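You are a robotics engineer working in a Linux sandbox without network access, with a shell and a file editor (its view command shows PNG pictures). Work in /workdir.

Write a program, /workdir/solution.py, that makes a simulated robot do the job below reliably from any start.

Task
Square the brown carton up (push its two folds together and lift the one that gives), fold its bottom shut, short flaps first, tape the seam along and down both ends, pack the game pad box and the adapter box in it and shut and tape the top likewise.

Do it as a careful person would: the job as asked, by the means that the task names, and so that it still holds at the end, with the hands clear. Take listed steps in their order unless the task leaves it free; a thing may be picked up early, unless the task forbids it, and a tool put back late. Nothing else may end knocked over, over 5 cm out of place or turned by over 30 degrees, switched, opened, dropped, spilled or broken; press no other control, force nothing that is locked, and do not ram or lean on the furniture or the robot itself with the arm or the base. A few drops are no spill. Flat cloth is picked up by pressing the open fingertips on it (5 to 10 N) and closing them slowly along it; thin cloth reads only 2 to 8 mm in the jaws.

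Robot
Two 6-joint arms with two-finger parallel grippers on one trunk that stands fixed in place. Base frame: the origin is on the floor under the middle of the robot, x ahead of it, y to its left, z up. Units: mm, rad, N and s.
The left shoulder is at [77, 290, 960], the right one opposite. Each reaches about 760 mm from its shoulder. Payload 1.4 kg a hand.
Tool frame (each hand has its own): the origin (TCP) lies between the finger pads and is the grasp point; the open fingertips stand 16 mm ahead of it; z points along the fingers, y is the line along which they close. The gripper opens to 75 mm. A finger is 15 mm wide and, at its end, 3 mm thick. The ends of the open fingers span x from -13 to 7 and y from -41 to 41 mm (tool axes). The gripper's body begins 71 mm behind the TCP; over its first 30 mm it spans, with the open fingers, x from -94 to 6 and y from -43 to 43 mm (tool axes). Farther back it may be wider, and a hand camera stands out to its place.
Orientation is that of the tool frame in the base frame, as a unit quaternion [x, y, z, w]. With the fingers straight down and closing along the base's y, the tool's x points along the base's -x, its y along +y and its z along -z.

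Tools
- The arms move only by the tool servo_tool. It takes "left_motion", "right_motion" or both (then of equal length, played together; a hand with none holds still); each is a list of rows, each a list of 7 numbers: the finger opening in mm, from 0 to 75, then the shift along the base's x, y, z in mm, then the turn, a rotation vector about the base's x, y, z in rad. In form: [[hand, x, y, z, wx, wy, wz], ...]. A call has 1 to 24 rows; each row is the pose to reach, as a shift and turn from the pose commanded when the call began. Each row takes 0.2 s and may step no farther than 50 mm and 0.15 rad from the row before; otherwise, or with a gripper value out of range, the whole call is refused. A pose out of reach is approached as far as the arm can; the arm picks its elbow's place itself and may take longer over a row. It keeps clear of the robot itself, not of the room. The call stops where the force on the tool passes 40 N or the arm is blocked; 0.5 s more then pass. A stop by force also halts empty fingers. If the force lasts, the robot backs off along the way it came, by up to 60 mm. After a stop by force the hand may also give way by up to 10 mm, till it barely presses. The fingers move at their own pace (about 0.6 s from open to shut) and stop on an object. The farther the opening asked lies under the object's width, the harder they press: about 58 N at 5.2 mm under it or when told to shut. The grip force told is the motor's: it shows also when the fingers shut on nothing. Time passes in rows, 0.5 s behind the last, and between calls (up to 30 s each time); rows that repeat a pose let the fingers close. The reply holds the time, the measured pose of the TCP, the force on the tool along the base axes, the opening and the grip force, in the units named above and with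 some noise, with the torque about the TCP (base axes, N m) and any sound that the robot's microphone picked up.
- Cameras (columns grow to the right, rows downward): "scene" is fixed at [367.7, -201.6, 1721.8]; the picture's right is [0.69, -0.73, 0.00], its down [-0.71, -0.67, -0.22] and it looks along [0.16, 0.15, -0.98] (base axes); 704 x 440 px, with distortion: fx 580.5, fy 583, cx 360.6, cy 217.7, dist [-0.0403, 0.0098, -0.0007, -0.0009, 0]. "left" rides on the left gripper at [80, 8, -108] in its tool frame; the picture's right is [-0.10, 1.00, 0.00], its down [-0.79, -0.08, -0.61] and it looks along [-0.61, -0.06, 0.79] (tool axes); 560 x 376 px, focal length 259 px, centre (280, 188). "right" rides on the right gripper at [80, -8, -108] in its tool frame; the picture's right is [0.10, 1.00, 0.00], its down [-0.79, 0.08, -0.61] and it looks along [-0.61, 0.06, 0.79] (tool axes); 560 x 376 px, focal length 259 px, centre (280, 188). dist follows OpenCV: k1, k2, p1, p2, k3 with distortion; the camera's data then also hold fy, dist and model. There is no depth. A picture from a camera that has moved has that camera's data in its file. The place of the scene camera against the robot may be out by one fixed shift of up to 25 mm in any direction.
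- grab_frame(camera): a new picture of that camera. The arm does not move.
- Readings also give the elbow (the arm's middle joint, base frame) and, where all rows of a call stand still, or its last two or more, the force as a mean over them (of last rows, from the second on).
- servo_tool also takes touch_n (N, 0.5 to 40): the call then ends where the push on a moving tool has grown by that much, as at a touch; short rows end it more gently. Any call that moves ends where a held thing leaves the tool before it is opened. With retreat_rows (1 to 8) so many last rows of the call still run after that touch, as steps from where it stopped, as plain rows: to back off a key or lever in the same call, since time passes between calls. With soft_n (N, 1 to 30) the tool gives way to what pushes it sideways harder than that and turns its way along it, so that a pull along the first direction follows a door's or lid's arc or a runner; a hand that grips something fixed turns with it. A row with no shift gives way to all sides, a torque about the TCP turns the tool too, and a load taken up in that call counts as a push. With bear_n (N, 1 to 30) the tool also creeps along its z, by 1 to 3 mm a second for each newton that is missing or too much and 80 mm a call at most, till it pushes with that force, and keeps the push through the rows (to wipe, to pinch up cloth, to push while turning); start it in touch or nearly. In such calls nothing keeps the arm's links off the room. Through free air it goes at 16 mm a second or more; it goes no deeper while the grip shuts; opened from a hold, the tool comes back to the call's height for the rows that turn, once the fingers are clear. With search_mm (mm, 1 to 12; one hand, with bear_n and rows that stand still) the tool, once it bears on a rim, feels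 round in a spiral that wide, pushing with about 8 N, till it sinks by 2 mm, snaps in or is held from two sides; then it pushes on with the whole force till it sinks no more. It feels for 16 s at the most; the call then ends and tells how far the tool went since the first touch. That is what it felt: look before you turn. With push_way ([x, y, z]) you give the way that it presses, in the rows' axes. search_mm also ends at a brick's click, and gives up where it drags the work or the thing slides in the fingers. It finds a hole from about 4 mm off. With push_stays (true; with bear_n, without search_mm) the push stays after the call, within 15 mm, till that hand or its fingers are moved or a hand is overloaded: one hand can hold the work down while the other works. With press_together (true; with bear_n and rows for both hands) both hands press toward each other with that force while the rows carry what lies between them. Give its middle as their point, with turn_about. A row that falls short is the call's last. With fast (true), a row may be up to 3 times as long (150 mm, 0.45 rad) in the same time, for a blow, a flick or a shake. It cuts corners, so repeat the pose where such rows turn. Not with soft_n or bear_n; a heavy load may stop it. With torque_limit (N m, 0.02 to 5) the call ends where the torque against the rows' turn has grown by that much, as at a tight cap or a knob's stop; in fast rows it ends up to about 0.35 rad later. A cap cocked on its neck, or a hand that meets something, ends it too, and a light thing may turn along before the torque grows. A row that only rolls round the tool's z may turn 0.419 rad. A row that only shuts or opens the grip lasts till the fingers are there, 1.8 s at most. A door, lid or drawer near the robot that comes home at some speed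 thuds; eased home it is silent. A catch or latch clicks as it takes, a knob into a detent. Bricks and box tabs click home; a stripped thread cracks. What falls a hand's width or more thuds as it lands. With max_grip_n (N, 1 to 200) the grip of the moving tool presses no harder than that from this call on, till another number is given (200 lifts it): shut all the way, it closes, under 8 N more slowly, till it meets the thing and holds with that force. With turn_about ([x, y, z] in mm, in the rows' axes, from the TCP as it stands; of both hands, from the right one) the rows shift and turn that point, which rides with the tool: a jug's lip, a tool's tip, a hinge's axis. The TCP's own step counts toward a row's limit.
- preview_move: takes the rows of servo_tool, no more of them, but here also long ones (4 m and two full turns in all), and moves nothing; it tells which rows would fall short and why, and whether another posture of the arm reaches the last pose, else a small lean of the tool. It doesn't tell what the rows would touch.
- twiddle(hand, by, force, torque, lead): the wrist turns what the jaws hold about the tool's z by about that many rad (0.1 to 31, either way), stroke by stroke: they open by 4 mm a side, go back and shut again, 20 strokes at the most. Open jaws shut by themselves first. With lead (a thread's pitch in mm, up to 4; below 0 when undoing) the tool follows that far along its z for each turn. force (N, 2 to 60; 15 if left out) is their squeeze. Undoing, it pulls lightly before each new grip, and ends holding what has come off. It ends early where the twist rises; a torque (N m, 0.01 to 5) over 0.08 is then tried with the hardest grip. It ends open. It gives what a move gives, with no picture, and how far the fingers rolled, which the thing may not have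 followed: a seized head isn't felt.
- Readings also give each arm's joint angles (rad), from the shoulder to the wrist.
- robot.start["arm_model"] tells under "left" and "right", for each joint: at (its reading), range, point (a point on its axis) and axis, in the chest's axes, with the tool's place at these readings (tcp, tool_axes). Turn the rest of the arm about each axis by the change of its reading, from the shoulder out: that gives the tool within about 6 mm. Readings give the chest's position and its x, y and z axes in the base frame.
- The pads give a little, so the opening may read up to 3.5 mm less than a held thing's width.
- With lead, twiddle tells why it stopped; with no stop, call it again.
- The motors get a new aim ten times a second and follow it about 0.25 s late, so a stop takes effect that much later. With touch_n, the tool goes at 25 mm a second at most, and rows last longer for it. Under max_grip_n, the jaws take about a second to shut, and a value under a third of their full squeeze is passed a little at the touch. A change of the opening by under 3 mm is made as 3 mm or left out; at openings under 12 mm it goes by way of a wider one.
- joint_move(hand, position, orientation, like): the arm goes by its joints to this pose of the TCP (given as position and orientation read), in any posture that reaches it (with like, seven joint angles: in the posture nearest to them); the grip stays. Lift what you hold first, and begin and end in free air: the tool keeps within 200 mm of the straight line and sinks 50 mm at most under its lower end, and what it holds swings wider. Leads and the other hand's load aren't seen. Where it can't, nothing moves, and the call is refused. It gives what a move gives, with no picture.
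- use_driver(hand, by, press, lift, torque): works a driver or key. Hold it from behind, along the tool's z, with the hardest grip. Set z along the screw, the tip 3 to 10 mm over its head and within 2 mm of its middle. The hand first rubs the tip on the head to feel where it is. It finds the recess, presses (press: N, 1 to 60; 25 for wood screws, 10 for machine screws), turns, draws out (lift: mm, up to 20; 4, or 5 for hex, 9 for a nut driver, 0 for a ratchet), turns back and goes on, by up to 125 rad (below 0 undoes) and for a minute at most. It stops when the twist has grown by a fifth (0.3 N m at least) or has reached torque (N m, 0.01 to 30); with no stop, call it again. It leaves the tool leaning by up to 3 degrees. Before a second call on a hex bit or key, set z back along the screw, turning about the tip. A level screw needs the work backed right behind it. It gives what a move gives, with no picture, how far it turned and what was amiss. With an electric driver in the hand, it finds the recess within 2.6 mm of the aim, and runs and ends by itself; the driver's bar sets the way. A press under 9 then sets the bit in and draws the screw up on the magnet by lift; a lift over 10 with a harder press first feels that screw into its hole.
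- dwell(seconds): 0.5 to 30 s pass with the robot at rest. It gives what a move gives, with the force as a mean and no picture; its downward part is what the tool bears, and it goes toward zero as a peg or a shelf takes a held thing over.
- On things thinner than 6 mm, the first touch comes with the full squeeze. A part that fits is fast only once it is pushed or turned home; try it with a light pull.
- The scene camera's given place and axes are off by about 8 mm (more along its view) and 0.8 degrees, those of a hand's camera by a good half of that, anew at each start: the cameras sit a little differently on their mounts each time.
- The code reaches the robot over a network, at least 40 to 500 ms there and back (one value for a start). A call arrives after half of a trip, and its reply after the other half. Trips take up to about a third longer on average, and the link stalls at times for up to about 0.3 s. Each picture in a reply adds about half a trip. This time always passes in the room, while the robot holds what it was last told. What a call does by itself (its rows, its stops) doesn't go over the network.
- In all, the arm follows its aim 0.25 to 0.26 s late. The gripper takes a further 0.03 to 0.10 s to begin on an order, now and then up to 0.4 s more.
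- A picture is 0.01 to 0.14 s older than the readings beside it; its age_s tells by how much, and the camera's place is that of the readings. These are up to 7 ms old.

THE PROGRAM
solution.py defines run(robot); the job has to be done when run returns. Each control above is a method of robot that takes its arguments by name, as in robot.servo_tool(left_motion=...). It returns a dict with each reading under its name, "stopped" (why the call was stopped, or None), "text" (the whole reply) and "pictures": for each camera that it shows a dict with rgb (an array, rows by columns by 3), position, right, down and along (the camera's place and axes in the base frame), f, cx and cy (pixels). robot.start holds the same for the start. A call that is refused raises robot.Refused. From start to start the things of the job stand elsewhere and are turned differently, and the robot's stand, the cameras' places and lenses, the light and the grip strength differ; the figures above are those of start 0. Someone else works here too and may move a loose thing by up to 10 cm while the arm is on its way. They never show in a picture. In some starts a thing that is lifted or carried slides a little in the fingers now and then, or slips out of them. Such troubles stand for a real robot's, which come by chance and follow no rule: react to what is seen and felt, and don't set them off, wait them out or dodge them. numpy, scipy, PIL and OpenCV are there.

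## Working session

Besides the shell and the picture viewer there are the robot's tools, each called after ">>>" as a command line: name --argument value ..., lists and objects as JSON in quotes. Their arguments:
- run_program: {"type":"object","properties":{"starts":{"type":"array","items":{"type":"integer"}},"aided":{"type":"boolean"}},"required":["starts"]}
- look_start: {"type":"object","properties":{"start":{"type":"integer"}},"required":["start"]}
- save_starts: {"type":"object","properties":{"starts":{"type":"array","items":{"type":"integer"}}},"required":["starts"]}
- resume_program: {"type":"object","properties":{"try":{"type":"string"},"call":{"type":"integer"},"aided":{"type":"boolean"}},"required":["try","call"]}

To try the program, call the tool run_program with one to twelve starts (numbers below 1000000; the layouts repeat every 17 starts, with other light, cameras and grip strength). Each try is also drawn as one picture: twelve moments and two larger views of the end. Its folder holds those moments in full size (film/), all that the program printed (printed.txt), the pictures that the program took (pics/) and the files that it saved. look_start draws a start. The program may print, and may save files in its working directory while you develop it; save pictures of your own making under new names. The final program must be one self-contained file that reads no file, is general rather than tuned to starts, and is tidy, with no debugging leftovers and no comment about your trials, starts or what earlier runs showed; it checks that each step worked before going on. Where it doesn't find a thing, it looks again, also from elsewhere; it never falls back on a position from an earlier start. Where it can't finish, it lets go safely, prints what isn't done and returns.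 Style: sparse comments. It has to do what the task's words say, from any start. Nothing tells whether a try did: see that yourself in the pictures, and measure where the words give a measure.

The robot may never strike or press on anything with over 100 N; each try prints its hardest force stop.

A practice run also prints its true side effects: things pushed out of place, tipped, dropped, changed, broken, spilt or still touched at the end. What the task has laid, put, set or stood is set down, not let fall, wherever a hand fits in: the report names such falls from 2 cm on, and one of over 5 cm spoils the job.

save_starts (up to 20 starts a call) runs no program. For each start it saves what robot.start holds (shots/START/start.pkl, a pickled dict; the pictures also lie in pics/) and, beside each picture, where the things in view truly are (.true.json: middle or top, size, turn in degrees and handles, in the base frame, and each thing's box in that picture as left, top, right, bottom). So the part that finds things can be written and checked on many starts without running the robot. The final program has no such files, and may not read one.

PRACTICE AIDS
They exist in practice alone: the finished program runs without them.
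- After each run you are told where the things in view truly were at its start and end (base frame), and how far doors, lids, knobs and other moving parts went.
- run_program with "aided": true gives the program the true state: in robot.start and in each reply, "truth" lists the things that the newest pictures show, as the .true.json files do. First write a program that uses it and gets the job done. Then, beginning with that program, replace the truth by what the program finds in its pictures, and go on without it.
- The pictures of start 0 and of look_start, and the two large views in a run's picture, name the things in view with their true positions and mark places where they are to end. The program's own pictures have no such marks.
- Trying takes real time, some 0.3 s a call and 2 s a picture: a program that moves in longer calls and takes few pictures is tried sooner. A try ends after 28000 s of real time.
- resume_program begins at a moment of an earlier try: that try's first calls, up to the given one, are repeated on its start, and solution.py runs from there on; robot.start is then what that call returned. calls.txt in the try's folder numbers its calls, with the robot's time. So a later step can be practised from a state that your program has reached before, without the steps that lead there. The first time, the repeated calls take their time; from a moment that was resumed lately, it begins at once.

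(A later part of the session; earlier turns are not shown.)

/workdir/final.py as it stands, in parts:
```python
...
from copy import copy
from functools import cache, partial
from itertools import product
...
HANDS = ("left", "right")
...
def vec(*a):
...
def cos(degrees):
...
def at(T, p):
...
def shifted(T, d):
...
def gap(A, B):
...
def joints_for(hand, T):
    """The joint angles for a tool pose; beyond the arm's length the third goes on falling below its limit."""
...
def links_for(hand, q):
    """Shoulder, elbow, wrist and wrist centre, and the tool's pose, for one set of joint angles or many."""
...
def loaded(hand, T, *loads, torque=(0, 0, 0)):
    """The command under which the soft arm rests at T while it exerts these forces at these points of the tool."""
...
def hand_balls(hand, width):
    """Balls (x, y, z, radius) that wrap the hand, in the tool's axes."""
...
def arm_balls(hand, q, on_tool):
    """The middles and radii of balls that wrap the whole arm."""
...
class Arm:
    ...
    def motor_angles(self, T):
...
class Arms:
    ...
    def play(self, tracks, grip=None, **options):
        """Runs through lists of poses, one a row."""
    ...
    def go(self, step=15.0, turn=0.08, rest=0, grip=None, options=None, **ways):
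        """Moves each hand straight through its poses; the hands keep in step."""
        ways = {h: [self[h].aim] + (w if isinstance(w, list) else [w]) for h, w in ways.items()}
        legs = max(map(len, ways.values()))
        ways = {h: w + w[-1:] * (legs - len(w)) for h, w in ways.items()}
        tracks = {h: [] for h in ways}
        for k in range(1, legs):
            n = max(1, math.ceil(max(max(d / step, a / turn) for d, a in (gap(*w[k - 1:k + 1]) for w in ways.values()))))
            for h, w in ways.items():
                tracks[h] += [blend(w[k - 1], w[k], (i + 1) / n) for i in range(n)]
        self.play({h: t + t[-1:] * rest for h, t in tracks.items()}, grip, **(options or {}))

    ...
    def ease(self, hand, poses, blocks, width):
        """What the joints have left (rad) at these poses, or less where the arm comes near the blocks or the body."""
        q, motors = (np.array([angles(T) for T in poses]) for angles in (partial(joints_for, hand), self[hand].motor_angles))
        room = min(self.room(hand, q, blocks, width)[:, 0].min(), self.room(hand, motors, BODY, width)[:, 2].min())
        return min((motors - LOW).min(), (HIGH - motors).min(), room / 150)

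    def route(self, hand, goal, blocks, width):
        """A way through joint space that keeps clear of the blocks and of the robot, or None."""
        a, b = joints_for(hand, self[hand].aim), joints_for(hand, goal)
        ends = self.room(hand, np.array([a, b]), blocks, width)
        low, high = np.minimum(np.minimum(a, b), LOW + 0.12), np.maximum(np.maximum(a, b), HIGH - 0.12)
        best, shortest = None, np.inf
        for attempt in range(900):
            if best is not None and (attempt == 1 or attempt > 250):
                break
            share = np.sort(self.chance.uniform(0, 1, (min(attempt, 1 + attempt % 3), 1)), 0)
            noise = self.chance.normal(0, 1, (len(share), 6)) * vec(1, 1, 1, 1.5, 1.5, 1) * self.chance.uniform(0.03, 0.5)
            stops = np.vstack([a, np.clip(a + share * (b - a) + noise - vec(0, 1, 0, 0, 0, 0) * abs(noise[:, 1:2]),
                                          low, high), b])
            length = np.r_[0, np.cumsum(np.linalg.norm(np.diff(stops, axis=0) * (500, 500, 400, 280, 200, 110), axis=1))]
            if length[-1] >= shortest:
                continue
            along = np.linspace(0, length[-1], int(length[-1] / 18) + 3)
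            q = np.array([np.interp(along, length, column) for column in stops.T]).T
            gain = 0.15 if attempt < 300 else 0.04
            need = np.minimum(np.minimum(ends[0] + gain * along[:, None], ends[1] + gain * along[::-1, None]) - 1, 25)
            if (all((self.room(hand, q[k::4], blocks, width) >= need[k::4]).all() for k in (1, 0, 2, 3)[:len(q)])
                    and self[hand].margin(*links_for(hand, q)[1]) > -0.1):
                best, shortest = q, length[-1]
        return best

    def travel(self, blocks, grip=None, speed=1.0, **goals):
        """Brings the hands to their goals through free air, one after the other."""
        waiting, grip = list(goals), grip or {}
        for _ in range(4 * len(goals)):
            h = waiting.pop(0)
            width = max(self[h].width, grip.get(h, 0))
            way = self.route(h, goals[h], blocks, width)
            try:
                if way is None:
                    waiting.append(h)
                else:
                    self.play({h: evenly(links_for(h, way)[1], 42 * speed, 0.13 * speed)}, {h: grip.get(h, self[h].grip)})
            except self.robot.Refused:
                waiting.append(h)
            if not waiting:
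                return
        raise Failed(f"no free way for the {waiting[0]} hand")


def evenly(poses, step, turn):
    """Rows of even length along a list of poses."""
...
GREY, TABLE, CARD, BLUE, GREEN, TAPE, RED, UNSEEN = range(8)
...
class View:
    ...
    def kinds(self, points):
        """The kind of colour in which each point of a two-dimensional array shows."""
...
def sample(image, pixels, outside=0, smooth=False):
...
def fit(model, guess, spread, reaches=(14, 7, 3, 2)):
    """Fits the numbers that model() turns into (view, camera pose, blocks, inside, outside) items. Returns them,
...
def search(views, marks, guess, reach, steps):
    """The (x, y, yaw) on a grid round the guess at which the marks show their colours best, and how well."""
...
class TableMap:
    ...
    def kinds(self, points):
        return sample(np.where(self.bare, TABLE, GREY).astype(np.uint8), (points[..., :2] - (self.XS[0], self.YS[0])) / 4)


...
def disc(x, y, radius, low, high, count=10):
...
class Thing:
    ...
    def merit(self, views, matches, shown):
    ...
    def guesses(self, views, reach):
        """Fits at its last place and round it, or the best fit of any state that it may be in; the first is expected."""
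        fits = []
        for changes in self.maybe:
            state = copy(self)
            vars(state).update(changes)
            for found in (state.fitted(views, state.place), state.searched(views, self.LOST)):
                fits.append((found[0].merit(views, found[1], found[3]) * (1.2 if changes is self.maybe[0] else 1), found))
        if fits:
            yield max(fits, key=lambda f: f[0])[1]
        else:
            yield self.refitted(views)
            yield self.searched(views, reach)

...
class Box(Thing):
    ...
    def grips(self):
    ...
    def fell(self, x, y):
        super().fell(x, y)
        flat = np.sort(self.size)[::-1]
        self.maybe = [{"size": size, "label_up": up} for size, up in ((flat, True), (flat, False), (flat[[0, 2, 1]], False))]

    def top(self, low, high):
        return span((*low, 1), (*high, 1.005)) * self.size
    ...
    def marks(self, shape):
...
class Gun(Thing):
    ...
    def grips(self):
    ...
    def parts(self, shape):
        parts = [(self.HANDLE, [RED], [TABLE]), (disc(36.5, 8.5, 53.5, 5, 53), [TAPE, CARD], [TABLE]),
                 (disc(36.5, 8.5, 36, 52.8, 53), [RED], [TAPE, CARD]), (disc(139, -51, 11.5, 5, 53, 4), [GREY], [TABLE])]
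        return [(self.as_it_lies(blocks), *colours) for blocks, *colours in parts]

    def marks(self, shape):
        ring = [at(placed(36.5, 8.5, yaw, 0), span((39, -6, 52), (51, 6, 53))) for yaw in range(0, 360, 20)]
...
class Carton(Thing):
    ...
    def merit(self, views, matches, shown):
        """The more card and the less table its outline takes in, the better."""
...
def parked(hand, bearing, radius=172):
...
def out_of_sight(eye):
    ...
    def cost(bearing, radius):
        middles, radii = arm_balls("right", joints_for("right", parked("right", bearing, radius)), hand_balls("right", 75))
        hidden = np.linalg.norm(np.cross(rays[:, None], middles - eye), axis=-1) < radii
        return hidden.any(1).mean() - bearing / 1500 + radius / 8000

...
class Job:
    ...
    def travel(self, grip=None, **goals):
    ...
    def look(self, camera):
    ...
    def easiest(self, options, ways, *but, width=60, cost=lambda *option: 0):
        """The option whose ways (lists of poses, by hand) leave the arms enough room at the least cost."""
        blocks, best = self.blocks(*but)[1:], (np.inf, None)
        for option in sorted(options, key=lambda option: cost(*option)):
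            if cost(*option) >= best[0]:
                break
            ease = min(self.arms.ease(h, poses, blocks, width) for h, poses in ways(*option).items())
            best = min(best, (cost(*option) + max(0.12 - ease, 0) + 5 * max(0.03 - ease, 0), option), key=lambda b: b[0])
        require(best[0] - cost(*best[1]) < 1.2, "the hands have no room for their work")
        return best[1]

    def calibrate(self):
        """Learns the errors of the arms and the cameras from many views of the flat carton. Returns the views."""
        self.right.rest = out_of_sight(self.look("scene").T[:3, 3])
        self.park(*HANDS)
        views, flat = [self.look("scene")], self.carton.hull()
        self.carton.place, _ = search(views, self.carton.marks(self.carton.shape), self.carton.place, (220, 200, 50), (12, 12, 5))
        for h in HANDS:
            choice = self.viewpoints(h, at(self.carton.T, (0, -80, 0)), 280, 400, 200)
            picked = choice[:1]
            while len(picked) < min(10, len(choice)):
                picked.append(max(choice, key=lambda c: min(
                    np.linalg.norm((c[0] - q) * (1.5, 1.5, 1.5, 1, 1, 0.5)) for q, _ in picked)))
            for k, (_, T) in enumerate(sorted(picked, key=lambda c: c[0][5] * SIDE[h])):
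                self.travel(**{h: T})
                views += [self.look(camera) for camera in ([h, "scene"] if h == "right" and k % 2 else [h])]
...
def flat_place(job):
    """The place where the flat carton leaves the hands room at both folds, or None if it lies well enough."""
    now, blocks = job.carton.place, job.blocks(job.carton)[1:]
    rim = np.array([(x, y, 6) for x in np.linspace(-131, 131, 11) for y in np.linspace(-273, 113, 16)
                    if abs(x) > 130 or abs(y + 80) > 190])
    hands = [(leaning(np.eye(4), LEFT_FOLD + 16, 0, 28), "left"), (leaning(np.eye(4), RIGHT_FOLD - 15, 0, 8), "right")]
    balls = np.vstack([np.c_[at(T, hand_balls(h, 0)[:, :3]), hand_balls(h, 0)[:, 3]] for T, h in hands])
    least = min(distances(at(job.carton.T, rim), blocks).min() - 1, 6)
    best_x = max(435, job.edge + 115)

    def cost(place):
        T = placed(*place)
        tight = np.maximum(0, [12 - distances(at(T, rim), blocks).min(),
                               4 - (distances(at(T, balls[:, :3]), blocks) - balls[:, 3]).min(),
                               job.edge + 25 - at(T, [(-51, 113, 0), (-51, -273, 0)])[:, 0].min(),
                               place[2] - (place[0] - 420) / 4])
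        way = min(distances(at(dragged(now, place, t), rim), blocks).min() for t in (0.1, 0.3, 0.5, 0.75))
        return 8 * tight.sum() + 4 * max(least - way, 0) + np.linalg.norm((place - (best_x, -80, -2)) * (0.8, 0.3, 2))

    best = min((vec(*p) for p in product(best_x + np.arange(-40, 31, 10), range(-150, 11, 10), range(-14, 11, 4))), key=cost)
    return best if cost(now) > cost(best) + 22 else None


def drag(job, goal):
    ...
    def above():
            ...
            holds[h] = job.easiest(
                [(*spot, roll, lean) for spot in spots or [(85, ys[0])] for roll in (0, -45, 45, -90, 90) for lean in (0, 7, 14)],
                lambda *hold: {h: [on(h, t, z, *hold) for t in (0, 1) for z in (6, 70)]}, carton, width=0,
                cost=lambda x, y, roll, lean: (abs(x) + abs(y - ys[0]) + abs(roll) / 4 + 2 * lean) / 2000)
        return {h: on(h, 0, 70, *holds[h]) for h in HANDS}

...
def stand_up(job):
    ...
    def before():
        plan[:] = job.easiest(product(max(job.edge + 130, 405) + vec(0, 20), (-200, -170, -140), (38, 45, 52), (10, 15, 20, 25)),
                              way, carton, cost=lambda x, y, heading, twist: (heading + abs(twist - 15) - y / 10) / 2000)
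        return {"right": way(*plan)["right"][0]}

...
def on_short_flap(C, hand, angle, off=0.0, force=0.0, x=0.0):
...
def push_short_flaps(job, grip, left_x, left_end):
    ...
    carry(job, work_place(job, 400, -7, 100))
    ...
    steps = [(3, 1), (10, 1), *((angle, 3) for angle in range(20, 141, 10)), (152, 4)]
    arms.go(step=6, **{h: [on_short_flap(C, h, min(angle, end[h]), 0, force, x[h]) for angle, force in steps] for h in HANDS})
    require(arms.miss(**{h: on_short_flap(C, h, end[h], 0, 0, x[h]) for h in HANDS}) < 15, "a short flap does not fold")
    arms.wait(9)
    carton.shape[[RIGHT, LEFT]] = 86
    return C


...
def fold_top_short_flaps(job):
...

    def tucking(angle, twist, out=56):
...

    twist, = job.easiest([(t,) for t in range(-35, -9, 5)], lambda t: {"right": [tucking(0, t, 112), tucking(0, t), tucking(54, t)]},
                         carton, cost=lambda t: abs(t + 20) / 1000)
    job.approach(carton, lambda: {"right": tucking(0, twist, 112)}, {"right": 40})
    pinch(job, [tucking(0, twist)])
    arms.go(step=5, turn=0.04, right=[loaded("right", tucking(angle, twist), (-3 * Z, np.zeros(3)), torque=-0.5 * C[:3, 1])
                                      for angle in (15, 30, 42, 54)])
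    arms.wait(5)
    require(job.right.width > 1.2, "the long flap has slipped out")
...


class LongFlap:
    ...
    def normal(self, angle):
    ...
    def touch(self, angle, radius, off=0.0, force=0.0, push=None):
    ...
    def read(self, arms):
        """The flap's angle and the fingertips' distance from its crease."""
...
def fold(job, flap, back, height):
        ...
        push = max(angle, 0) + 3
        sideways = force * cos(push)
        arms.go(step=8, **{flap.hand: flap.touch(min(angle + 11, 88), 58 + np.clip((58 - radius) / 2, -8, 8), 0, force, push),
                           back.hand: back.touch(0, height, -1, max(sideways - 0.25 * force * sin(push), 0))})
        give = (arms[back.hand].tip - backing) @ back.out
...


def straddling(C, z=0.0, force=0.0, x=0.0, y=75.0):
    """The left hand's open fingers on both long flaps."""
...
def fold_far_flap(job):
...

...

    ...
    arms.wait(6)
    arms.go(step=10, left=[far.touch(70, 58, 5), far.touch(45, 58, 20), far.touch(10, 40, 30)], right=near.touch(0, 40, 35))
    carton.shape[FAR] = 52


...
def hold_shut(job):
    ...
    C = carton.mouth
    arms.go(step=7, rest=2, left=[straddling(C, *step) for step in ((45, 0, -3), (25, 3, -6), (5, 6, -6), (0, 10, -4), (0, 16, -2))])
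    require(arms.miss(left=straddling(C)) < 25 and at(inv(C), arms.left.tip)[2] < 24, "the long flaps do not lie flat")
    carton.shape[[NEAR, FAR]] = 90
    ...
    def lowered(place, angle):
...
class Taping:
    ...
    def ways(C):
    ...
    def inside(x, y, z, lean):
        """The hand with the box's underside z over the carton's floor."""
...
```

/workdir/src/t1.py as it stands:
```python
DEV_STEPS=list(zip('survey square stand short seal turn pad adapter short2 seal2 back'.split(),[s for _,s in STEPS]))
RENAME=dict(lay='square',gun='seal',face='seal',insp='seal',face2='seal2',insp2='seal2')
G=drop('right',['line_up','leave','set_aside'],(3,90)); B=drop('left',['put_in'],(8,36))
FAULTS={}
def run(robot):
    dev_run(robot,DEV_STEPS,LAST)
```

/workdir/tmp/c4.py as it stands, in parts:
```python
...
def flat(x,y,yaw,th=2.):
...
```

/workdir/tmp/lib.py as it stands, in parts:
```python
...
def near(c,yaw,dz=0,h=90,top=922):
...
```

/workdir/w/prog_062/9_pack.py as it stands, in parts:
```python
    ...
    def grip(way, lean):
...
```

```bash
cd /workdir && cat prog/8_tape.py prog/9_pack.py; cat ed; cat mk
```

```text
# ---------------------------------------------------------------- taping

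TAPING_GRIP = Gun("", ()).hold(-58, 73, -1)


def right_gun(job):
    """Raises the gun that lies upside down past the upright, and lets it down on its head in a loose grip."""
    arms, gun = job.arms, job.gun
    grip = gun.hold(-118, 50, -1)

    def lowered(place, angle):
        G = placed(*place) @ pose(153 * X, spin(Y, angle)) @ pose((-153, 0, 58), spin(X, 180))
        return pose(at(G, grip[:3, 3]), spin(G[:3, 1], 2.3 * (angle - 50)) @ (G @ grip)[:3, :3])

    def way(*place):
        return {"right": [shifted(lowered(place, 50), 30 * Z), *(lowered(place, angle) for angle in range(50, -1, -10))]}

    place = vec(*job.easiest(product(range(450, 541, 30), (-520, -490, -460), (-30, -10, 10)), way, gun,
                             cost=lambda *p: (math.dist(p, (480, -490, 10)) + job.crowding(gun, p)) / 1000))
    above, down, *arc = way(*place)["right"]
    job.approach(gun, lambda: {"right": shifted(gun.T @ grip, 75 * Z)}, {"right": 55}, ("scene", "right"))
    job.lift("right", gun, grip, 110)
    job.travel(right=above)
    arms.go(step=8, rest=2, right=down)
    log('  flip', arms.right.tip - at(down, TIP), arms.right.width)
    job.right.carry()
    gun.place = place
    gun.fell(*place[:2])
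    arms.fingers(right=0, options={"max_grip_n": 12})
    arms.go(step=8, turn=0.07, rest=2, right=arc)
    log('  flipped', arms.right.tip - at(arc[-1], TIP), arms.right.width)
    arms.fingers(right=55, options={"max_grip_n": 200})
    arms.go(right=shifted(arc[-1], 75 * Z))


def move_gun(job, goal, within):
    """Moves the gun across the table, in as many goes as the wrist needs, and onto its proper side."""
    gun, plan = job.gun, []

    def reached(share):
        end = gun_rest(job) - (0, 0, 18) if gun.upside_down else goal
        return gun.place + share * np.r_[(end - gun.place)[:2], wrap(end[2] - gun.place[2])]

    def above():
        job.fetch(gun)
        grips, whole = gun.grips(), reached(1) - gun.place

        def way(share, k):
            return {"right": [shifted(placed(*gun.place + t * share * whole) @ grips[k], z * Z)
                              for t, z in ((0, 75), (0, 0), (0.5, 20), (1, 0), (1, 75))]}

        share, k = job.easiest(product((1, 0.7, 0.45, 0.25), range(len(grips))), way, gun,
                               cost=lambda share, k: 0.3 * (1 - share) + k / 200)
        plan[:] = reached(share), grips[k]
        return {"right": way(share, k)["right"][0]}

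    for _ in range(9):
        job.find(gun, "right")
        if gun.moved(reached(1)) > within:
            job.approach(gun, above, {"right": 55}, ("scene", "right"))
            place, grip = plan
            job.lift("right", gun, grip, 20)
            job.arms.go(right=shifted(placed(*place) @ grip, 20 * Z), step=12, turn=0.07)
            job.lay("right", place)
        elif gun.upside_down:
            right_gun(job)
        else:
            return
    raise Failed("the tape gun does not get to its place")


def gun_rest(job):
    """A free place where the gun can be taken with the camera toward its head, as taping needs."""
    def cost(x, y, yaw):
        return (math.dist((x, y, 2 * yaw), (435, -505, 110)) + job.crowding(job.gun, (x, y, yaw), job.carton)) / 1000

    return vec(*job.easiest(product(range(390, 481, 15), (-535, -520, -505, -490), (50, 55, 60, 65)),
                            lambda *place: {"right": [shifted(placed(*place) @ TAPING_GRIP, z * Z) for z in (0, 130)]},
                            job.gun, job.carton, cost=cost))


def ready_gun(job):
    move_gun(job, gun_rest(job), 20)


def take_gun(job):
    gun = job.gun

    def above():
        if job.right.margin(*(shifted(gun.T @ TAPING_GRIP, z * Z) for z in (0, 130))) < 0.02:
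            ready_gun(job)
        return {"right": shifted(gun.T @ TAPING_GRIP, 75 * Z)}

    job.approach(gun, above, {"right": 55}, ("scene", "right"))
    job.lift("right", gun, TAPING_GRIP, 130)


def pinning(C, force=0.0, z=0.0, back=0.0, brace=0.0):
    """The left hand's shut fingers on the seam, out of the gun's way, or drawn back from there."""
    T = tip_at(at(C, (10, -38, 15 + z)) + back * Y, pointing(-92 + back / 10, 40))
    force = min(force, 125 / max(gap(T, loaded("left", T, (-Z, TIP)))[0], 1))
    return loaded("left", T, (brace * C[:3, 1] - force * Z, TIP))


def rolling(C, grip, y, z, lean, push=(0, 0)):
    """The hand with the gun's roller at y along the seam and z over the top, pushing along these two."""
    u, v = -cos(lean) * Z - sin(lean) * C[:3, 1], sin(lean) * Z - cos(lean) * C[:3, 1]
    R = np.c_[u, v, np.cross(u, v)]
    T = pose(at(C, (0, y, z + 1.5)) - R @ Gun.ROLLER, R) @ grip
    return loaded("right", T, (C[:3, :3] @ vec(0, *push), at(inv(grip), Gun.ROLLER)))


def drooped(grip, angle):
    return pose(grip[:3, 3], spin(Y, -angle) @ grip[:3, :3])


def sight_roller(job):
    """Measures with the left hand's camera how far the gun has turned in the fingers, and how far beside and above
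    its reckoned place the roller is apart from that."""
    carton, view, hand = job.carton, job.look("left"), job.right.now
    roller = disc(*Gun.ROLLER[:2], 12.3, 5, 53, 6)

    def model(p):
        T, G = nudged(view.T, p[:6]), hand @ inv(drooped(job.gun.grip, p[6]))
        return [(view, T, carton.blocks(), [CARD], [TABLE, GREY]),
                (view, T, at(G, roller) + carton.T[:3, :3] @ (p[7], 0, p[8]), [TAPE], [GREY, CARD])]

    spread = np.r_[4, 4, 4, np.radians([2, 2, 2]), 5, 5, 8]
    fits = [fit(model, np.r_[np.zeros(6), turn, 0, up], spread, (24, 14, 7, 3, 2)) for turn, up in ((2, 6), (2, 16), (9, 8), (-5, 8))]
    p, _, matches = max(fits, key=lambda f: f[2].sum())
    log('@sight', p[6:], matches)
    require(matches[0] > 55 and matches[1] > 22, "the tape gun's roller is not to be seen")
    return p[6:]


class Taping:
    """One strip up the right end, along the seam and down the left end. `felt` is where the gun finds the carton."""

    def __init__(self, job):
        self.job, self.arms, self.gun, self.felt, self.lean = job, job.arms, job.gun, np.zeros(3), 20

    def roller(self, *where):
        return rolling(self.job.carton.mouth @ pose(self.felt), self.gun.grip, *where)

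    def roll(self, *way, step=4, **more):
        self.lean = way[-1][2]
        self.arms.go(right=[self.roller(*where) for where in way], step=step, **more)
        log('@%d,%d' % way[-1][:2], self.place(), self.arms.right.exerted(at(inv(self.gun.grip), Gun.ROLLER)) @ self.job.carton.mouth[:3, :3], len(self.arms.heard), 'SNAP' * self.arms.heard.count('snap'))

    def place(self):
        G = inv(self.job.carton.mouth) @ self.arms.right.now @ inv(self.gun.grip)
        return at(G, Gun.ROLLER) - self.felt - 1.5 * Z

    def line_up(self):
        self.job.approach(self.job.carton, lambda: {"right": self.roller(-190, 65, 20)}, {})
        droop = 0
        for _ in range(3):
            self.roll((-95, 40, 20), step=15, rest=1)
            turn, beside, above = sight_roller(self.job)
            droop += turn
            require(abs(droop - 3) < 10, "the tape gun has turned in the fingers")
            self.gun.grip, self.felt = drooped(self.gun.grip, turn), vec(4 - beside, 0, 5 - above)
            self.arms.right.carry(self.gun)
            if abs(turn) < 1.5:
                break

    def up_right_end(self):
        self.roll((-152, 30, 15), (-143, -46, 15), step=15)
        self.arms.heard = []
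        self.roll((-125, -46, 15, (6.5, 0)), step=6, rest=3)
        require(abs(self.place()[1] + 127.5) < 16, "the roller does not meet the carton's end")
        self.felt[1] = self.place()[1] + 127.5
        self.roll((-125, -22, 15, (6.5, 1)), (-125, -12, 17, (6, 0.5)), step=5)
        self.roll((-125, -6, 18, (2.5, 0.5)), (-124, 4, 19, (1, 0.5)), (-119, 16, 21, (0.5, 0.5)), rest=1)
        self.roll((-108, 18, 23, (0.5, 0)), (-104, 14, 24, (0, -2)), rest=1)
        require(self.place()[2] > 4, "the roller does not climb the edge")
        self.roll((-100, 16, 24, (0, -8)), (-68, 16, 25, (0, -8)), step=5)
        require("rip" in self.arms.heard, "the tape does not stick")

    def along_seam(self):
        """The tape holds the flaps by now; the left hand makes way and then pins the carton behind the gun."""
        C = self.job.carton.mouth
        self.arms.go(left=[straddling(C), straddling(C, 15, y=110), straddling(C, 50, x=70, y=120)])
        self.job.travel({"left": 0}, left=pinning(C, 0, 50, 170))
        self.roll((-20, 16, 36, (0, -8)), (95, 16, 38, (0, -8)), step=8)
        self.arms.go(left=[pinning(C, 0, 30, 70), pinning(C, 0, 10)])
        self.arms.go(left=pinning(C, 16), step=8, rest=2)

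    def down_left_end(self):
        carton, lag = self.job.carton, np.clip(89 - self.place()[1], 0, 15)
        for lead in (lag, lag + 10, lag + 20):
            self.roll((113 + lead, 15, 44, (0, -7)), (120 + lead, 11, 52, (0, -4)), (123 + lead, 2, 57, (-1, -2)),
                      (124, -10, 60, (-1.5, -1)))
            if self.place()[2] < 0:
                break
        require(self.place()[2] < 0, "the roller does not get over the edge")
        end = -51 if carton.stance == ON_LEGS else -45
        self.roll((124, -11, 60, (-6, -1)), step=5, left=pinning(carton.mouth, 16, brace=1.5))
        self.roll((124, end, 60, (-6, -1)), step=3)
        self.arms.heard = []
        for lean in (48, 40, 34, 26):
            self.roll((124, end, lean, (-4.5, -1)), step=15, turn=0.04)
            if "snap" in self.arms.heard:
                break

    def leave(self):
        """Lifts the roller and the left hand off the carton, wherever they are."""
        C, (_, y, z) = self.job.carton.mouth, self.place()
        if not self.arms.right.holding:
            return
        if z < 0:
            self.roll((math.copysign(132, y), z + 3, self.lean), step=6)
        if self.arms.miss(left=pinning(C)) < 45:
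            self.arms.go(left=[pinning(C), pinning(C, 0, 30, 70), pinning(C, 0, 50, 170)])
        if z < 0:
            y = math.copysign(160, y)
            self.roll((y, z + 10, min(self.lean, 30)), step=8)
        self.roll((y, 55, 25), (min(y, 60), 70, 20), step=15)


def tape_seam(job):
    take_gun(job)
    taping = Taping(job)
    taping.line_up()
    try:
        taping.up_right_end()
        job.carton.taped = True
        taping.along_seam()
        taping.down_left_end()
    finally:
        taping.leave()
    job.set_aside("right", gun_rest(job))
    job.park("left")


ACROSS = np.r_[-64:-39:6, -10:11:5, 40:65:6]
SEAM = [(y, 5) for y in range(-100, 101, 20)]


def tape_shows(view, C, rows):
    """For each row (y, z) across the strip's way: is it in plain sight, and is its middle of the tape's colour?"""
    points = at(C, [[(x, y, z) for x in ACROSS] for y, z in rows])
    tint = sample(view.tint, view.project(points), smooth=True)
    orange = np.median((tint[..., 0] - tint[..., 1]).reshape(len(rows), 3, -1), -1)
    seen = np.isin(view.kinds(points), (CARD, TAPE)).mean(1) > 0.9
    log('   tape', view.camera, rows[0], np.where(seen, 100 * (orange[:, 1] - orange[:, ::2].max(1)), -99).astype(int))
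    return np.array([seen, seen & (orange[:, 1] - orange[:, ::2].max(1) > 0.14)])


def bare_part(job):
    """The part of the strip's way that has no tape, if any; where the tape does not show, the hands look, too."""
    job.find(job.carton, "left")
    C = job.carton.mouth
    parts = [("seam", "right", SEAM, Z, unit(Z - 0.6 * C[:3, 0]))]
    for h in HANDS:
        out = SIDE[h] * C[:3, 1]
        parts.append((h + " end", h, [(113 * SIDE[h], z) for z in (-18, -24, -30, -36)], out, unit(out + 0.5 * Z)))
    for name, hand, rows, normal, best in parts:
        target = at(C, (0, *np.mean(rows, 0)))
        known = tape_shows(job.look("scene"), C, rows) if rows is SEAM else np.zeros((2, len(rows)), bool)
        if known[1].mean() < 0.85:
            places = [T for _, T in job.viewpoints(hand, target, 160, 300, 200, normal, 66, 0.7)]
            places.sort(key=lambda T: -unit(at(T, CAMERA[hand]) - target) @ best)
            log('   places', name, len(places))
            for T in places[::len(places) // 6 + 1][:3]:
                job.travel(**{hand: T})
                view = job.look(hand)
                seen, matches, *_ = job.carton.fitted([view], job.carton.place)
                known |= tape_shows(view, seen.mouth if matches >= 20 else C, rows)
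                if known[1].mean() > 0.7 and (known[0] & ~known[1]).mean() <= 0.2:
                    break
            job.park(hand)
        if (known[0] & ~known[1]).mean() > 0.2:
            return name
    return None


def face_seam(job):
    grip = job.gun.grip = drooped(TAPING_GRIP, 3)

    def ways(C):
        far = LongFlap(C, "left", -50, (30, 40))
        return {"left": [pinning(C, 0, 10), far.touch(0, 20, 30)],
                "right": [rolling(C, grip, 125, -25, 60, (-6, -1)), rolling(C, grip, -140, -46, 15)]}

    job.right.carry(job.gun)
    place = work_place(job, 422, 63, 122, ways)
    job.right.carry()
    carry(job, place, 11)


def seal(job):
    """Folds the long flaps and tapes them; what an earlier attempt has done is built on."""
    carton = job.carton
    ready_gun(job)
    job.find(carton, "left")
    if carton.shape[NEAR] < 15:
        face_seam(job)
        fold_far_flap(job)
    bare = bare_part(job) if carton.taped else "seam"
    if bare is None:
        return
    if bare != "seam":
        hold_shut(job)
    else:
        carton.shape[[NEAR, FAR]] = np.minimum(carton.shape[[NEAR, FAR]], 52)
        fold_near_flap(job)
    tape_seam(job)
    bare = bare_part(job)
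    require(bare is None, f"tape is missing on the {bare}")


# ---------------------------------------------------------------- turning over and packing

DIAGONAL = math.degrees(math.atan2(83, 113))


def on_edge(hand, B, pitch, off=0.0, force=0.0):
    """Open fingertips on both sides of an upright edge of the carton, whose walls have their middle at B."""
    s = SIDE[hand]
    corner, out = vec(83 * s, 113 * s, -21), unit((s, s, 0))
    d = spin(Z, 16 * s) @ -out
    y = np.cross(Z, d)
    y *= np.sign(y @ vec(s, -s, 0))
    T = B @ tip_at(corner - 34 * y * (1, -1, 0) + off * out, pointing(math.degrees(math.atan2(d[1], d[0])), pitch))
    return loaded(hand, T, (-force * B[:3, :3] @ unit(corner * (1, 1, 0)) + Z * force / 12, TIP))


def packing_place(job):
    return work_place(job, 380, -5 - DIAGONAL, 80)


def turn_over(job):
    """Holds the carton between two opposite edges and rolls it over about the line through them."""
    arms, carton = job.arms, job.carton
    goal = packing_place(job)

    def holding(x, y, z, heading, roll, left, right, off=0.0, force=0.0):
        B = pose((x, y, z), spin(Z, heading) @ spin(Y, roll) @ spin(Z, DIAGONAL)) @ pose(21 * Z)
        return {"left": on_edge("left", B, left, off, force), "right": on_edge("right", B, right, off, force)}

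    def move(steps, **options):
        poses = [holding(*step) for step in steps]
        arms.go(**{h: [pair[h] for pair in poses] for h in HANDS}, **options)

    def standing(up=0.0):
        return vec(*carton.place[:2], TABLE_Z + carton.height - 68 + up, carton.place[2] - DIAGONAL, 0, 35, 38)

    job.find(carton, *HANDS)
    if carton.stance == UPRIGHT:
        return
    job.approach(carton, lambda: holding(*standing(15)[:6], 54, 55), {h: 68 for h in HANDS})
    start = standing()
    move([(*start, 35), (*start, 6)], step=10, rest=1)
    job.confirm(carton, "scene")
    move([(*start, 0, 1), (*start, 0, 6)], step=2, rest=2)
    stops = [start] + [vec(*goal[:2], *stop) for stop in (
        (900, 10, 0, 30, 32), (925, 10, 30, 22, 20), (932, 10, 60, 0, 0), (930, 5, 90, -20, -22), (915, 0, 120, -25, -25),
        (890, -4, 150, -30, -30), (835, -5, 180, -42, -42), (792, -5, 180, -48, -48))]
    stops[1][:2] = (start[:2] + goal[:2]) / 2
    upright = {"stance": UPRIGHT, "place": goal, "shape": vec(carton.shape[0], 0, 0, 0, 0),
               "doubt": vec(1, 3, 3, 5, 3), "taped": False}
    for a, b in zip(stops, stops[1:]):
        carton.maybe = [upright, {}] if a[4] < 100 else [upright]
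        move([(*(a + t * (b - a)), 0, 6) for t in np.linspace(0, 1, 7)[1:]], step=10, turn=0.07, rest=1)
        log('  roll', b[4], *(np.r_[at(inv(holding(*b)[h]), arms[h].tip) - TIP, np.linalg.norm(arms[h].exerted())] for h in HANDS))
        require(b is stops[-1] or arms.miss(**holding(*b)) < 26, "the carton has slipped from between the hands")
    end = stops[-1]
    move([(*end, 0, 1), (*end, 10), (*(end + vec(0, 0, 50, 0, 0, 0, 0)), 45)], step=5)
    vars(carton).update(upright)
    job.park(*HANDS)
    job.find(carton, *HANDS)


def over_mouth(carton):
    return carton.mouth @ pose((0, 0, 128), spin(Y, -20) @ aim(-Z, -Y))


def lies_inside(job, box):
    """Looks into the carton for the box's colour."""
    job.travel(left=over_mouth(job.carton))
    floor = np.stack(np.meshgrid(np.arange(-75, 76, 5), np.arange(-105, 106, 5), -55), -1)[:, :, 0]
    share = max((job.look(camera).kinds(at(job.carton.mouth, floor)) == box.colour).mean() for camera in ("left", "scene"))
    log('  inside', box.name, share)
    return share > 0.015


def put_in(job, box, lane):
    """Sets a box down in this lane of the carton, toward its left end."""
    arms, carton, plan = job.arms, job.carton, []

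    def inside(x, y, z, lean):
        """The hand with the box's underside z over the carton's floor."""
        R = spin(Y, -lean) @ spin(Z, math.copysign(90, -box.grip[0, 0])) @ box.grip[:3, :3]
        return carton.mouth @ pose((x, y, 3 - carton.height + box.size[2] + z), R)

    def above():
        job.fetch(box)
        plan[:] = job.easiest(enumerate(box.grips()), lambda k, grip: {"left": [shifted(box.T @ grip, z * Z) for z in (0, 70)]},
                              box, width=75, cost=lambda k, grip: k / 60)
        return {"left": shifted(box.T @ plan[1], 70 * Z)}

    job.find(box, "left")
    job.approach(box, above, {"left": 75}, ("scene", "left"))
    job.lift("left", box, plan[1], 70)
    raised = (leaned("left", shifted(arms.left.aim, 135 * Z), lean) for lean in range(10, 60, 5))
    arms.go(left=next(T for T in raised if arms.left.margin(T) > 0.05), step=25)
    lean = 8 if lane > 0 else 2
    job.approach(carton, lambda: {"left": inside(-30, 0, 205, 22)}, {})
    try:
        arms.go(step=10, rest=1, left=[inside(0, 0, 195, 20), inside(0, -8, 112, 10), inside(0.8 * lane, -10, 62, lean + 1),
                                       inside(lane, 4, 38, lean)])
        arms.go(left=inside(lane, 4, -3, lean), step=5, rest=2)
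        log('  down', at(inv(inside(lane, 4, 0, lean)), arms.left.tip) - TIP, arms.left.width)
        require(arms.miss(left=inside(lane, 4, 0, lean)) < 15, f"the {box.name} does not get down to the carton's floor")
        arms.fingers(left=box.width + 12, options={"max_grip_n": 200})
        arms.left.carry()
    finally:
        arms.go(step=12, left=[inside(lane, 4, 45, lean), inside(lane / 2, 0, 75, lean + 2), inside(0, 0, 112, 10),
                               inside(0, 0, 200 if arms.left.held else 178, 20)])


def pack(job, box, lane):
    carry(job, packing_place(job), 26)
    job.park("right")
    if box.on_table and not (box.maybe and lies_inside(job, box)):
        put_in(job, box, lane)
    box.on_table = not lies_inside(job, box)
    if box.on_table:
        box.fell(*job.carton.place[:2])
    job.park("left")
    require(not box.on_table, f"the {box.name} is not in the carton")


def pack_game_pad(job):
    pack(job, job.boxes[0], 42)


def pack_adapter(job):
    pack(job, job.boxes[1], -28)


def put_gun_back(job):
    gun = job.gun
    if gun.home is not None:
        inward = np.r_[unit((SHOULDER["right"] - gun.home)[:2]), 0]
        short = next((d for d in range(0, 200, 15) if job.reaches(gun, gun.home + d * inward)), 0)
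        move_gun(job, gun.home + short * inward, 20)
        if gun.moved(gun.home) > 40:
            job.haul(gun, gun.home)
    job.park(*HANDS)
#!/bin/bash
cd /workdir; (cat w/ed.py; cat) | python3 -
#!/bin/bash
# mk LAST: dev build that stops after step LAST
cd /workdir; cat prog/*.py src/dev.py src/t1.py > solution.py; echo "LAST='$1'" >> solution.py; python3 -m py_compile solution.py
```

```bash
cd /workdir && cp final.py w/final_before_wrap.py && cp -r prog w/prog_069 && cat w/ed.py && cat > w/wrap.py <<'E'
import glob
def sub(k, old, new):
    f, = glob.glob('/workdir/prog/%s_*.py' % k)
    s = open(f).read()
    assert s.count(old) == 1, (k, s.count(old), old)
    open(f, 'w').write(s.replace(old, new))
sub('2', """            n = max(1, math.ceil(max(max(d / step, a / turn) for d, a in (gap(*w[k - 1:k + 1]) for w in ways.values()))))
""", """            gaps = [gap(*w[k - 1:k + 1]) for w in ways.values()]
            n = max(1, math.ceil(max(max(d / step, a / turn) for d, a in gaps)))
""")
sub('2', """        q, motors = (np.array([angles(T) for T in poses]) for angles in (partial(joints_for, hand), self[hand].motor_angles))
""", """        q = np.array([joints_for(hand, T) for T in poses])
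        motors = np.array([self[hand].motor_angles(T) for T in poses])
""")
sub('1', "from functools import cache, partial", "from functools import cache")
sub('2', """            noise = self.chance.normal(0, 1, (len(share), 6)) * vec(1, 1, 1, 1.5, 1.5, 1) * self.chance.uniform(0.03, 0.5)
""", """            noise = self.chance.normal(0, 1, (len(share), 6)) * vec(1, 1, 1, 1.5, 1.5, 1)
            noise *= self.chance.uniform(0.03, 0.5)
""")
sub('2', """            length = np.r_[0, np.cumsum(np.linalg.norm(np.diff(stops, axis=0) * (500, 500, 400, 280, 200, 110), axis=1))]
""", """            legs = np.linalg.norm(np.diff(stops, axis=0) * (500, 500, 400, 280, 200, 110), axis=1)
            length = np.r_[0, np.cumsum(legs)]
""")
sub('2', """                    self.play({h: evenly(links_for(h, way)[1], 42 * speed, 0.13 * speed)}, {h: grip.get(h, self[h].grip)})
""", """                    self.play({h: evenly(links_for(h, way)[1], 42, 0.13)}, {h: grip.get(h, self[h].grip)})
""")
sub('2', "def travel(self, blocks, grip=None, speed=1.0, **goals):", "def travel(self, blocks, grip=None, **goals):")
sub('3', """        return sample(np.where(self.bare, TABLE, GREY).astype(np.uint8), (points[..., :2] - (self.XS[0], self.YS[0])) / 4)
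""", """        cells = (points[..., :2] - (self.XS[0], self.YS[0])) / 4
        return sample(np.where(self.bare, TABLE, GREY).astype(np.uint8), cells)
""")
sub('4', '''"""Fits at its last place and round it, or the best fit of any state that it may be in; the first is expected."""''',
 '''"""Fits at its last place and round it, or the best fit of the states it may be in; the first is likeliest."""''')
sub('4', """                fits.append((found[0].merit(views, found[1], found[3]) * (1.2 if changes is self.maybe[0] else 1), found))
""", """                merit = found[0].merit(views, found[1], found[3])
                fits.append((merit * (1.2 if changes is self.maybe[0] else 1), found))
""")
sub('4', """        self.maybe = [{"size": size, "label_up": up} for size, up in ((flat, True), (flat, False), (flat[[0, 2, 1]], False))]
""", """        self.maybe = [{"size": size, "label_up": up}
                      for size, up in ((flat, True), (flat, False), (flat[[0, 2, 1]], False))]
""")
sub('4', """        parts = [(self.HANDLE, [RED], [TABLE]), (disc(36.5, 8.5, 53.5, 5, 53), [TAPE, CARD], [TABLE]),
                 (disc(36.5, 8.5, 36, 52.8, 53), [RED], [TAPE, CARD]), (disc(139, -51, 11.5, 5, 53, 4), [GREY], [TABLE])]
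""", """        parts = [(self.HANDLE, [RED], [TABLE]),
                 (disc(36.5, 8.5, 53.5, 5, 53), [TAPE, CARD], [TABLE]),
                 (disc(36.5, 8.5, 36, 52.8, 53), [RED], [TAPE, CARD]),
                 (disc(139, -51, 11.5, 5, 53, 4), [GREY], [TABLE])]
""")
sub('5', """        middles, radii = arm_balls("right", joints_for("right", parked("right", bearing, radius)), hand_balls("right", 75))
""", """        q = joints_for("right", parked("right", bearing, radius))
        middles, radii = arm_balls("right", q, hand_balls("right", 75))
""")
sub('5', """        def above():
            plan[:] = self.easiest(product(thing.SPOTS, range(45, 136, 15), (1, -1), range(-36, 37, 9)), way, thing, width=width,
                                   cost=lambda x, pitch, side, tilt: (abs(pitch - 90) + 3 * abs(tilt) + abs(x - thing.SPOTS[0]) / 3) / 1000)
""", """        def cost(x, pitch, side, tilt):
            return (abs(pitch - 90) + 3 * abs(tilt) + abs(x - thing.SPOTS[0]) / 3) / 1000

        def above():
            holds = product(thing.SPOTS, range(45, 136, 15), (1, -1), range(-36, 37, 9))
            plan[:] = self.easiest(holds, way, thing, width=width, cost=cost)
""")
sub('5', """            best = min(best, (cost(*option) + max(0.12 - ease, 0) + 5 * max(0.03 - ease, 0), option), key=lambda b: b[0])
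""", """            total = cost(*option) + max(0.12 - ease, 0) + 5 * max(0.03 - ease, 0)
            best = min(best, (total, option), key=lambda b: b[0])
""")
sub('5', """        self.carton.place, _ = search(views, self.carton.marks(self.carton.shape), self.carton.place, (220, 200, 50), (12, 12, 5))
""", """        marks = self.carton.marks(self.carton.shape)
        self.carton.place, _ = search(views, marks, self.carton.place, (220, 200, 50), (12, 12, 5))
""")
sub('6', """    best = min((vec(*p) for p in product(best_x + np.arange(-40, 31, 10), range(-150, 11, 10), range(-14, 11, 4))), key=cost)
""", """    places = product(best_x + np.arange(-40, 31, 10), range(-150, 11, 10), range(-14, 11, 4))
    best = min((vec(*p) for p in places), key=cost)
""")
sub('6', """                [(*spot, roll, lean) for spot in spots or [(85, ys[0])] for roll in (0, -45, 45, -90, 90) for lean in (0, 7, 14)],
""", """                [(*spot, roll, lean) for spot in spots or [(85, ys[0])]
                 for roll in (0, -45, 45, -90, 90) for lean in (0, 7, 14)],
""")
sub('6', """        plan[:] = job.easiest(product(max(job.edge + 130, 405) + vec(0, 20), (-200, -170, -140), (38, 45, 52), (10, 15, 20, 25)),
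                              way, carton, cost=lambda x, y, heading, twist: (heading + abs(twist - 15) - y / 10) / 2000)
""", """        options = product(max(job.edge + 130, 405) + vec(0, 20), (-200, -170, -140), (38, 45, 52), (10, 15, 20, 25))
        plan[:] = job.easiest(options, way, carton,
                              cost=lambda x, y, heading, twist: (heading + abs(twist - 15) - y / 10) / 2000)
""")
sub('7', """    arms.go(step=6, **{h: [on_short_flap(C, h, min(angle, end[h]), 0, force, x[h]) for angle, force in steps] for h in HANDS})
""", """    arms.go(step=6, **{h: [on_short_flap(C, h, min(angle, end[h]), 0, force, x[h]) for angle, force in steps]
                       for h in HANDS})
""")
sub('7', """    twist, = job.easiest([(t,) for t in range(-35, -9, 5)], lambda t: {"right": [tucking(0, t, 112), tucking(0, t), tucking(54, t)]},
                         carton, cost=lambda t: abs(t + 20) / 1000)
""", """    twist, = job.easiest([(t,) for t in range(-35, -9, 5)],
                         lambda t: {"right": [tucking(0, t, 112), tucking(0, t), tucking(54, t)]},
                         carton, cost=lambda t: abs(t + 20) / 1000)
""")
sub('7', """    arms.go(step=5, turn=0.04, right=[loaded("right", tucking(angle, twist), (-3 * Z, np.zeros(3)), torque=-0.5 * C[:3, 1])
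                                      for angle in (15, 30, 42, 54)])
""", """    arms.go(right=[loaded("right", tucking(angle, twist), (-3 * Z, np.zeros(3)), torque=-0.5 * C[:3, 1])
                   for angle in (15, 30, 42, 54)], step=5, turn=0.04)
""")
sub('7', """        sideways = force * cos(push)
        arms.go(step=8, **{flap.hand: flap.touch(min(angle + 11, 88), 58 + np.clip((58 - radius) / 2, -8, 8), 0, force, push),
""", """        sideways, out = force * cos(push), 58 + np.clip((58 - radius) / 2, -8, 8)
        arms.go(step=8, **{flap.hand: flap.touch(min(angle + 11, 88), out, 0, force, push),
""")
sub('7', """    arms.go(step=10, left=[far.touch(70, 58, 5), far.touch(45, 58, 20), far.touch(10, 40, 30)], right=near.touch(0, 40, 35))
""", """    arms.go(step=10, left=[far.touch(70, 58, 5), far.touch(45, 58, 20), far.touch(10, 40, 30)],
            right=near.touch(0, 40, 35))
""")
sub('7', """    arms.go(step=7, rest=2, left=[straddling(C, *step) for step in ((45, 0, -3), (25, 3, -6), (5, 6, -6), (0, 10, -4), (0, 16, -2))])
""", """    steps = (45, 0, -3), (25, 3, -6), (5, 6, -6), (0, 10, -4), (0, 16, -2)
    arms.go(step=7, rest=2, left=[straddling(C, *step) for step in steps])
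""")
sub('8', """        return {"right": [shifted(lowered(place, 50), 30 * Z), *(lowered(place, angle) for angle in range(50, -1, -10))]}
""", """        return {"right": [shifted(lowered(place, 50), 30 * Z), *(lowered(place, a) for a in range(50, -1, -10))]}
""")
sub('8', """    fits = [fit(model, np.r_[np.zeros(6), turn, 0, up], spread, (24, 14, 7, 3, 2)) for turn, up in ((2, 6), (2, 16), (9, 8), (-5, 8))]
""", """    fits = [fit(model, np.r_[np.zeros(6), turn, 0, up], spread, (24, 14, 7, 3, 2))
            for turn, up in ((2, 6), (2, 16), (9, 8), (-5, 8))]
""")
sub('9', """        (900, 10, 0, 30, 32), (925, 10, 30, 22, 20), (932, 10, 60, 0, 0), (930, 5, 90, -20, -22), (915, 0, 120, -25, -25),
        (890, -4, 150, -30, -30), (835, -5, 180, -42, -42), (792, -5, 180, -48, -48))]
""", """        (900, 10, 0, 30, 32), (925, 10, 30, 22, 20), (932, 10, 60, 0, 0), (930, 5, 90, -20, -22),
        (915, 0, 120, -25, -25), (890, -4, 150, -30, -30), (835, -5, 180, -42, -42), (792, -5, 180, -48, -48))]
""")
sub('9', """    share = max((job.look(camera).kinds(at(job.carton.mouth, floor)) == box.colour).mean() for camera in ("left", "scene"))
""", """    floor = at(job.carton.mouth, floor)
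    share = max((job.look(camera).kinds(floor) == box.colour).mean() for camera in ("left", "scene"))
""")
sub('9', """        plan[:] = job.easiest(enumerate(box.grips()), lambda k, grip: {"left": [shifted(box.T @ grip, z * Z) for z in (0, 70)]},
""", """        plan[:] = job.easiest(enumerate(box.grips()),
                              lambda k, grip: {"left": [shifted(box.T @ grip, z * Z) for z in (0, 70)]},
""")
sub('9', """        arms.go(step=10, rest=1, left=[inside(0, 0, 195, 20), inside(0, -8, 112, 10), inside(0.8 * lane, -10, 62, lean + 1),
                                       inside(lane, 4, 38, lean)])
""", """        arms.go(step=10, rest=1, left=[inside(0, 0, 195, 20), inside(0, -8, 112, 10),
                                       inside(0.8 * lane, -10, 62, lean + 1), inside(lane, 4, 38, lean)])
""")
sub('9', """f"the {box.name} does not get down to the carton's floor")""", """f"the {box.name} does not get down to the floor")""")
E
grep -n "speed\|partial" prog/*.py src/dev.py src/t1.py
```

```text
def sub(p,*pairs):
    p='/workdir/prog/'+[f for f in __import__('os').listdir('/workdir/prog') if f.startswith(p)][0] if '/' not in p else p
    s=open(p).read()
    for a,b in zip(pairs[::2],pairs[1::2]):
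        assert a in s,(p,a); s=s.replace(a,b)
    open(p,'w').write(s)
def between(p,a,b,new):
    p='/workdir/prog/'+[f for f in __import__('os').listdir('/workdir/prog') if f.startswith(p)][0] if '/' not in p else p
    s=open(p).read(); i=s.index(a); j=s.index(b,i) if b else len(s); open(p,'w').write(s[:i]+new+s[j:])
prog/1_geometry.py:6:from functools import cache, partial
prog/2_arm.py:288:        q, motors = (np.array([angles(T) for T in poses]) for angles in (partial(joints_for, hand), self[hand].motor_angles))
prog/2_arm.py:317:    def travel(self, blocks, grip=None, speed=1.0, **goals):
prog/2_arm.py:328:                    self.play({h: evenly(links_for(h, way)[1], 42 * speed, 0.13 * speed)}, {h: grip.get(h, self[h].grip)})
```

```bash
cd /workdir && python3 w/wrap.py && ./fin && diff w/final_before_wrap.py final.py | grep -c '^>' && ./mk back && time ./dr square back 2 5 2>&1 | tail -8; grep -n "log(\|truth\|open(\|import " final.py
```

```text
unused arg merit views
unused arg parts shape
unused arg marks shape
unused arg parts shape
unused arg marks shape
unused arg merit shown
unused arg cost side
2164 lines
64
# 2 t=745 calls=318 == seal2|!! room 275 right -3.69|!! room 276 right 0.2
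# 5 t=707 calls=302 == seal|!! arms 98 35.88 ['seal', 'fold_near_flap']|== seal2|!! arms 248 36.01 ['seal', 'fold_near_flap']
2:import math
3:import re
4:from contextlib import suppress
5:from copy import copy
6:from functools import cache
7:from itertools import product
9:import cv2
10:import numpy as np
11:from scipy.spatial.transform import Rotation
500:    logs = np.log(cv2.GaussianBlur(rgb.astype(np.float32), (0, 0), 0.7) + 4)
584:    middle = np.log((colour[:, 14:14 + n] + colour[:, 3:3 + n]) / (light[:, 14:14 + n] + light[:, 3:3 + n]))
1285:def bend_open(job):
1350:        bend_open(job)
real	0m52.048s
user	0m51.148s
sys	0m0.184s
```

```bash
cd /workdir && cp final.py solution.py && python3 -c "import solution" && rm -rf __pycache__ && md5sum solution.py
```

```text
c9a7129f07fb72e42e84743eb8c50375  solution.py
```

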